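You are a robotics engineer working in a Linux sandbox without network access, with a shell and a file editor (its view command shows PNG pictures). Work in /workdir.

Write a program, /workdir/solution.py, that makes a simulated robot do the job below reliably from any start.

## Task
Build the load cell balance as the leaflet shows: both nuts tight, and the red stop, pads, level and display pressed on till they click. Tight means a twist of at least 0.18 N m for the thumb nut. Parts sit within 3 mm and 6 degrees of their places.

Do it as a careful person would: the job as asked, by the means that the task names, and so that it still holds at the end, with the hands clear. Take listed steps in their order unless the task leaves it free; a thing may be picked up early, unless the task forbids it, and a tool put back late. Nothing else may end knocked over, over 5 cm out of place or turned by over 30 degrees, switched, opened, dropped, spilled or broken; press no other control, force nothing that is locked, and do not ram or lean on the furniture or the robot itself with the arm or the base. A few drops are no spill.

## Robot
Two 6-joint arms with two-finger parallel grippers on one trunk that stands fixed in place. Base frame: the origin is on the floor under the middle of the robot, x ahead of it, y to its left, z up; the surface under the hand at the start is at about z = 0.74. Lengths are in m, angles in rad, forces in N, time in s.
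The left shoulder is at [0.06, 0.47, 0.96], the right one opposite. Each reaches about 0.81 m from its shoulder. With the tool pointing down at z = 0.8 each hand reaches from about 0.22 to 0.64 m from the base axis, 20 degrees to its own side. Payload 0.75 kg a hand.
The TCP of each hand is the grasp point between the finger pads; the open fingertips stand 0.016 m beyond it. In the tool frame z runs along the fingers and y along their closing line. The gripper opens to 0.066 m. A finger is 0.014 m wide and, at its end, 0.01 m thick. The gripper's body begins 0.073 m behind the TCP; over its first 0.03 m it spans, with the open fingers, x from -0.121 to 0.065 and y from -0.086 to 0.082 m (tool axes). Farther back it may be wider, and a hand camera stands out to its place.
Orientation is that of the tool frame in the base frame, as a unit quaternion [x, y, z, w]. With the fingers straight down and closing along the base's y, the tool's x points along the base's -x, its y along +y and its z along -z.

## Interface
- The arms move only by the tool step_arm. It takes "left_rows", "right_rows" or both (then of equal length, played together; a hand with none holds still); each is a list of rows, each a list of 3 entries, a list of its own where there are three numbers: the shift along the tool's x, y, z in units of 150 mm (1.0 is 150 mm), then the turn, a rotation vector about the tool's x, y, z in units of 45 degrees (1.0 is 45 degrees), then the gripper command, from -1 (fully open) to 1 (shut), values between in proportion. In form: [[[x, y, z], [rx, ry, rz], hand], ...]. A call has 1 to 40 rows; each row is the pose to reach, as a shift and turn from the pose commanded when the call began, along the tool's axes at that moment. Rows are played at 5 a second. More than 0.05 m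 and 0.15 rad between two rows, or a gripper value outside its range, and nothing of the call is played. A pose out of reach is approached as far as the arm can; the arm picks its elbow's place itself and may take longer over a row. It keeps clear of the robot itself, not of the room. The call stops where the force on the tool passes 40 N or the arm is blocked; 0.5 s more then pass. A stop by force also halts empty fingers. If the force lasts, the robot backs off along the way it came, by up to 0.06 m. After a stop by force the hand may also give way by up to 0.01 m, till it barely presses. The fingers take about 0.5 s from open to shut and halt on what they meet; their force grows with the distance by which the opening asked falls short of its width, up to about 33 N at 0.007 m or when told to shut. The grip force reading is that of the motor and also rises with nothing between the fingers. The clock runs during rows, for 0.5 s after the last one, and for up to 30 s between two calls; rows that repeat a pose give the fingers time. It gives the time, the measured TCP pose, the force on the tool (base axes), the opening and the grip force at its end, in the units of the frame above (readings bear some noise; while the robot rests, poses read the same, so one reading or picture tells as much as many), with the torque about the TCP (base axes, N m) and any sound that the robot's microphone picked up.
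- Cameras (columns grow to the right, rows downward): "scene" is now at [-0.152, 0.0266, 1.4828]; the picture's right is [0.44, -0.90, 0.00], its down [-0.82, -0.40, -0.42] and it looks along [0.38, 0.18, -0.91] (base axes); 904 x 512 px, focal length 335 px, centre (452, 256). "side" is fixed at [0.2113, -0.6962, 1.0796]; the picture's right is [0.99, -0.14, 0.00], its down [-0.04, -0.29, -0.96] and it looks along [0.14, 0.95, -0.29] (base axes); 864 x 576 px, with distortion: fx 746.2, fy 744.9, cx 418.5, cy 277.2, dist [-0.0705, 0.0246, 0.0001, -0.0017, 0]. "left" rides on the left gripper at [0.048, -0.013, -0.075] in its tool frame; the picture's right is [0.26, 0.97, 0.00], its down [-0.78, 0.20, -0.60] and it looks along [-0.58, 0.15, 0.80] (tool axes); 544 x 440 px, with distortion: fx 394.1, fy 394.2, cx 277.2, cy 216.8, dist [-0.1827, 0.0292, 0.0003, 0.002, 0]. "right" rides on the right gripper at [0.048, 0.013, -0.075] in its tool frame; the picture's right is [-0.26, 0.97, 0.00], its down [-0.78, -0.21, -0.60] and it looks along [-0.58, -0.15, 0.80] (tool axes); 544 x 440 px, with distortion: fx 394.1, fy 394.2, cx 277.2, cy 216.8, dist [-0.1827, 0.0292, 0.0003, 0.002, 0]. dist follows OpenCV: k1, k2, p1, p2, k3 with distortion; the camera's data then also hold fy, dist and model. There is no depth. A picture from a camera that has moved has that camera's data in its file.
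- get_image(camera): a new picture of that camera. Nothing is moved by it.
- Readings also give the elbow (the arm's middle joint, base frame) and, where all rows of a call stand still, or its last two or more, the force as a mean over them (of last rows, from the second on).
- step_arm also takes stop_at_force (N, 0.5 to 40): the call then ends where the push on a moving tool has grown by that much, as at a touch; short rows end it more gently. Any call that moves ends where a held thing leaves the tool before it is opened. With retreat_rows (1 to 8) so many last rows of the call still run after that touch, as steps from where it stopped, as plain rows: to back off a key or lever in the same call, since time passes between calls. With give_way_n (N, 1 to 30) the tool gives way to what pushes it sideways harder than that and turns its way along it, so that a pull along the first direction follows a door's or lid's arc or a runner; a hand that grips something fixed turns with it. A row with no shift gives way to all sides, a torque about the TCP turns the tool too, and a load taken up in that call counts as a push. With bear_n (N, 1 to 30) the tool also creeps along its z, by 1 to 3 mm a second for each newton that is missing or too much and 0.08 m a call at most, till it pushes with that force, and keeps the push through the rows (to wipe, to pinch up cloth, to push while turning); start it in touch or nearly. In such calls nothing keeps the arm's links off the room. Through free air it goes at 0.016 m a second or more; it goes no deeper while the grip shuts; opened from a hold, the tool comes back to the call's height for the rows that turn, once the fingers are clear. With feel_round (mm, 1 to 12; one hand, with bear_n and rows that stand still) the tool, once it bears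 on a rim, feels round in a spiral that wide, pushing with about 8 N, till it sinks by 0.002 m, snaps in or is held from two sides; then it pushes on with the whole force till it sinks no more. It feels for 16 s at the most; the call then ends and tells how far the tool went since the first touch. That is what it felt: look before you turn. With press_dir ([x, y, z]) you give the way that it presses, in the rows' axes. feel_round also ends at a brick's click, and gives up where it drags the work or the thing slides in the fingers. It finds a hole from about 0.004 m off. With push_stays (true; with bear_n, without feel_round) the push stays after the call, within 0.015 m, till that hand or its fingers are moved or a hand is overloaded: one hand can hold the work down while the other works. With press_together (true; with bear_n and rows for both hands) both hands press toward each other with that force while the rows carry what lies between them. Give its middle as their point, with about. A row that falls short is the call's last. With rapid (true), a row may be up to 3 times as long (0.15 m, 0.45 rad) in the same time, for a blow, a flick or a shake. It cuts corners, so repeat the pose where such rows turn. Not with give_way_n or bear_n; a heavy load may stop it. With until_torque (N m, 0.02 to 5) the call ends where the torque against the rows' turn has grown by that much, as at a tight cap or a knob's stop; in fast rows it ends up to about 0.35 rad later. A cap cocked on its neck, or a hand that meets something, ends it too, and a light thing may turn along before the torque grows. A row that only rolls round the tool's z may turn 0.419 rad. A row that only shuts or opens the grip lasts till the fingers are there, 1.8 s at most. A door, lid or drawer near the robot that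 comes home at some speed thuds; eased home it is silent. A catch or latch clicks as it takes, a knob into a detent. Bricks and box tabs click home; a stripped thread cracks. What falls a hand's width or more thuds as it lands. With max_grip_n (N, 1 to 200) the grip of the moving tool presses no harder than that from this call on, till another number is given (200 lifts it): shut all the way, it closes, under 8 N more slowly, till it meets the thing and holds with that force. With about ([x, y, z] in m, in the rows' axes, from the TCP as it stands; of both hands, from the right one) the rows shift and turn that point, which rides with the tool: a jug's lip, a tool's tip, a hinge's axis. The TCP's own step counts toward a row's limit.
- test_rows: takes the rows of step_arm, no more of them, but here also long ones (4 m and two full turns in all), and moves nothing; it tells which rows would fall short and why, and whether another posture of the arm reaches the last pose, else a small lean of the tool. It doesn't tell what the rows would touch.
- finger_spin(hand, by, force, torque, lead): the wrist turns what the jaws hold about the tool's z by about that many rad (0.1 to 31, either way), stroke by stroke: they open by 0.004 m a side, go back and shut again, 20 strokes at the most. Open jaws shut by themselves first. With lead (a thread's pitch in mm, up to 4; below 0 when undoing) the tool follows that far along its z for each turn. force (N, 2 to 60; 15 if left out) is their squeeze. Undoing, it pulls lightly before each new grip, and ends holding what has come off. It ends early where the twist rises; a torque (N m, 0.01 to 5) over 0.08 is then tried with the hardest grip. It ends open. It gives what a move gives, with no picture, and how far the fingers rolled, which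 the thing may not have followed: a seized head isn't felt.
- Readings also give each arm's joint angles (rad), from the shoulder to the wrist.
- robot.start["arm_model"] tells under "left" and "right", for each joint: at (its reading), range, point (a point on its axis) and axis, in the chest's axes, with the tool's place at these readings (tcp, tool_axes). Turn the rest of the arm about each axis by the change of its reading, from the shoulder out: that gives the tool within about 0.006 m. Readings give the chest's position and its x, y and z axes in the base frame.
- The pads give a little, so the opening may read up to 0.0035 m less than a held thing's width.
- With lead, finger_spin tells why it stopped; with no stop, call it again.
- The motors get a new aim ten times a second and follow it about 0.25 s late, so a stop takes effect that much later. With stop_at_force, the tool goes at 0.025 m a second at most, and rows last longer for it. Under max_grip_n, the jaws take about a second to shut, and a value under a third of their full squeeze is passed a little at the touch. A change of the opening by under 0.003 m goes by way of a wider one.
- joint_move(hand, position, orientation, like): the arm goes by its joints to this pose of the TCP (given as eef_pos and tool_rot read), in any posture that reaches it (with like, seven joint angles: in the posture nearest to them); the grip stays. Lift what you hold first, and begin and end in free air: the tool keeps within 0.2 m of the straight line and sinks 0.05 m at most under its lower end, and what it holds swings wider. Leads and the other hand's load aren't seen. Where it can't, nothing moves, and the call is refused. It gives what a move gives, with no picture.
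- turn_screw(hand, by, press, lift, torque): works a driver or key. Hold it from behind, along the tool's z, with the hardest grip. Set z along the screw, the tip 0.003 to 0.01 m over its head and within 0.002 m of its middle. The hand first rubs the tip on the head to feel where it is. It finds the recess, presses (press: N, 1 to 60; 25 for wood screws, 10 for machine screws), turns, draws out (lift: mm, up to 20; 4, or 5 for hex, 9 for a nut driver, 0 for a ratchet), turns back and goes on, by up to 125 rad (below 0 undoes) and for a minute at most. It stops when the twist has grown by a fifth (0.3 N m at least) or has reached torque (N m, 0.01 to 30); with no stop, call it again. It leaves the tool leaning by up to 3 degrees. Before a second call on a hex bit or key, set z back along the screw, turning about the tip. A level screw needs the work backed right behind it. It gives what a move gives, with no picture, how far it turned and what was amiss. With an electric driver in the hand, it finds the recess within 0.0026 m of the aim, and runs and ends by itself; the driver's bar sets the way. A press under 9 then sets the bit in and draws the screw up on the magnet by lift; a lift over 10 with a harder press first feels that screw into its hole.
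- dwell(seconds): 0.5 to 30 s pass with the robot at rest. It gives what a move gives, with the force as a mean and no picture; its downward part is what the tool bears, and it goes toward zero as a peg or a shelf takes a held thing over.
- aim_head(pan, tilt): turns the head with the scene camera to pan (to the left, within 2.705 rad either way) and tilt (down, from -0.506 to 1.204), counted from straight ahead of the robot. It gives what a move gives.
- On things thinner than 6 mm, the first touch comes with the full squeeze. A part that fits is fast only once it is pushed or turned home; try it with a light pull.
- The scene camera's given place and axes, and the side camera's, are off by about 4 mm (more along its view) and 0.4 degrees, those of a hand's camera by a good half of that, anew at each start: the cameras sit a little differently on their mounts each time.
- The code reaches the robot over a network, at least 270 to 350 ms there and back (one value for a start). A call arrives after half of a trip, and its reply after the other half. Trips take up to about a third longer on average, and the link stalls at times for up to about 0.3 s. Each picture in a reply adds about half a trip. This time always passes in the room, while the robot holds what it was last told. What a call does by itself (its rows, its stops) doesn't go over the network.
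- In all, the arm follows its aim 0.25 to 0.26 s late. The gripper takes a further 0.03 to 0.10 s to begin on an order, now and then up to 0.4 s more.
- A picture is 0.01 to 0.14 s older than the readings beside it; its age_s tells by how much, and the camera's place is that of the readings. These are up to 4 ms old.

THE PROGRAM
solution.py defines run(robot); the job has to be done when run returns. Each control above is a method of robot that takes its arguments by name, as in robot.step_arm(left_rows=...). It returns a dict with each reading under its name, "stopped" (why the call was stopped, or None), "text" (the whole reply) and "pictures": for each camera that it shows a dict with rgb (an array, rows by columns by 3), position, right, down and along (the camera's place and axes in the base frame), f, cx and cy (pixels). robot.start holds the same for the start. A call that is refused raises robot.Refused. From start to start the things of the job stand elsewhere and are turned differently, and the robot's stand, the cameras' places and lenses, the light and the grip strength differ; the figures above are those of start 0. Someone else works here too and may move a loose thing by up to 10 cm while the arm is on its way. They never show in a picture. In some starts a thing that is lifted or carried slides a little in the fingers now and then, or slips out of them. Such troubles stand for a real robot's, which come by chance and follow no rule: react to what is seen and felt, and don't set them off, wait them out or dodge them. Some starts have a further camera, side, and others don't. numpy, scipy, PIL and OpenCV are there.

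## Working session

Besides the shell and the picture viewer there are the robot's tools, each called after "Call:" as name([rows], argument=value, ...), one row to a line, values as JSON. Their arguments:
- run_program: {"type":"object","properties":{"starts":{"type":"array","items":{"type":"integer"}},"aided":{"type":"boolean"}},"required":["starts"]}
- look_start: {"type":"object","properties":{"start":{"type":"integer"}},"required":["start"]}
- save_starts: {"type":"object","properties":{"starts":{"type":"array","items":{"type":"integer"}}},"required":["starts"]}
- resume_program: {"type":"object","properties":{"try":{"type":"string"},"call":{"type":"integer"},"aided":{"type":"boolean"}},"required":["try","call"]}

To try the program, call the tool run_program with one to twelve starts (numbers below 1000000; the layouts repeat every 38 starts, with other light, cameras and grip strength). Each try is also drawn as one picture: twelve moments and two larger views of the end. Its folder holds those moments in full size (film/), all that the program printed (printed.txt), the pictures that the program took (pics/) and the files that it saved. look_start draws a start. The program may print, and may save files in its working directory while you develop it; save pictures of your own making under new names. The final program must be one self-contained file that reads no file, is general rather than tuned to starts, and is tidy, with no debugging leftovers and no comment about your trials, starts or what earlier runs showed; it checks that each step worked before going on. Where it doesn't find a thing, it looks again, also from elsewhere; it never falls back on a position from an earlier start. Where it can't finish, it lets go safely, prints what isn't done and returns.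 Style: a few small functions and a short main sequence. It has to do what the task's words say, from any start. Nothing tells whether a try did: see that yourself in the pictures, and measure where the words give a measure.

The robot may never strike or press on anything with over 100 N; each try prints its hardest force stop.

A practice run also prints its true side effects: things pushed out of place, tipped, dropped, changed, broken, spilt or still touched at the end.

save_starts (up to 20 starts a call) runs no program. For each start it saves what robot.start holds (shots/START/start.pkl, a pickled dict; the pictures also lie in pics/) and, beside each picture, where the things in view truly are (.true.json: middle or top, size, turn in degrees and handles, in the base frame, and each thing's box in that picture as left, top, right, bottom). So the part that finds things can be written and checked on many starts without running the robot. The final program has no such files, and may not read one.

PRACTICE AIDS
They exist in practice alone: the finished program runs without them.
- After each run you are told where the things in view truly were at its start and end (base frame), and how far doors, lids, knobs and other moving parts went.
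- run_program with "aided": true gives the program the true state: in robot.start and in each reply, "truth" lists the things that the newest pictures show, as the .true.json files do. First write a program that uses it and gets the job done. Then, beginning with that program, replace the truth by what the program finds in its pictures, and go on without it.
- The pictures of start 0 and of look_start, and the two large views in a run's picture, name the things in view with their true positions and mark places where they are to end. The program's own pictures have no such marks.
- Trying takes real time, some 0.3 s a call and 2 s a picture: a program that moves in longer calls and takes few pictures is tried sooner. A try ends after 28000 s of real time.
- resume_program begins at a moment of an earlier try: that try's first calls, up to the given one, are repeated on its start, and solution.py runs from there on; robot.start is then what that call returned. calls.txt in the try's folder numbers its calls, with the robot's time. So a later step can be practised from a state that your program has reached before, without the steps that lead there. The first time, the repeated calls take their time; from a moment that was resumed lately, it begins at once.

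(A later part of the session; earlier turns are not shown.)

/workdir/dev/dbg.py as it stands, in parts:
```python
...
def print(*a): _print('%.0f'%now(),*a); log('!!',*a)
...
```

Call:
run_program(starts=[235], aided=true)

```text
start 235: the program crashed; ended at 198 s after 84 calls; force stops 0; side effects: none; picture: runs/041_start235/film.png
truly, at the start (base frame, m): blue spacer middle [0.384, 0.392, 0.746], turned 115.0 degrees; bar load cell middle [0.417, 0.254, 0.765], turned 173.0 degrees; blue spacer middle [0.477, 0.338, 0.746], turned 110.0 degrees; pan carrier middle [0.388, -0.135, 0.748], turned 19.0 degrees; round pan middle [0.54, -0.155, 0.753], turned 0.0 degrees; overload stop middle [0.545, 0.166, 0.746], turned 75.0 degrees; thumb nut middle [0.532, 0.299, 0.747], turned 38.0 degrees; thumb nut middle [0.546, 0.08, 0.747], turned 143.0 degrees; bubble level middle [0.589, 0.178, 0.748], turned 6.0 degrees; display module middle [0.566, -0.008, 0.751], turned 128.0 degrees; pan pad middle [0.422, 0.47, 0.749], turned 151.0 degrees; pan pad middle [0.299, 0.191, 0.749], turned -18.0 degrees; pan pad middle [0.488, 0.433, 0.749], turned 5.0 degrees; pan pad middle [0.299, -0.032, 0.749], turned -137.0 degrees; balance base middle [0.415, 0.08, 0.768], turned -90.0 degrees; blue weight case middle [0.35, 0.53, 0.748], turned -84.0 degrees
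truly, at the end (base frame, m): blue spacer middle [0.437, 0.163, 0.76], turned 90.0 degrees; bar load cell middle [0.417, 0.254, 0.765], turned 173.0 degrees; blue spacer middle [0.477, 0.338, 0.746], turned 110.0 degrees; pan carrier middle [0.388, -0.135, 0.748], turned 19.0 degrees; round pan middle [0.54, -0.155, 0.753], turned 0.0 degrees; overload stop middle [0.437, 0.057, 0.76], turned 90.0 degrees; thumb nut middle [0.532, 0.299, 0.747], turned 38.0 degrees; thumb nut middle [0.546, 0.08, 0.747], turned 143.0 degrees; bubble level middle [0.589, 0.178, 0.748], turned 6.0 degrees; display module middle [0.566, -0.008, 0.751], turned 128.0 degrees; pan pad middle [0.422, 0.47, 0.749], turned 151.0 degrees; pan pad middle [0.299, 0.191, 0.749], turned -18.0 degrees; pan pad middle [0.488, 0.433, 0.749], turned 5.0 degrees; pan pad middle [0.299, -0.032, 0.749], turned -137.0 degrees; balance base middle [0.415, 0.08, 0.768], turned -90.0 degrees; check weight body middle [0.435, -0.51, 0.788], turned -90.0 degrees
red stop True 142.2
first spacer True 197.3
Traceback (most recent call last):
  File "solution.py", line 1592, in run
    raise RuntimeError("short check, cut off on purpose")
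RuntimeError: short check, cut off on purpose
```

```bash
cd /workdir; cp dev/final_041.py solution.py; python3 -B -c "import solution; print(solution.run)"; md5sum solution.py dev/final_041.py; tail -9 solution.py
```

```text
<function run at 0x7fcfb4d49b20>
d282164eb45f91f420ac9edfeb41fc42  solution.py
d282164eb45f91f420ac9edfeb41fc42  dev/final_041.py


def run(robot):
    bench = Bench(robot)
    for arm in bench.arms:
        arm.rest()
    left = [step.name for step in itertools.dropwhile(lambda step: insist(bench, step), STEPS)]
    withdraw(bench)
    print("Not done: " + ", ".join(left) if left else "The balance is built.")
```

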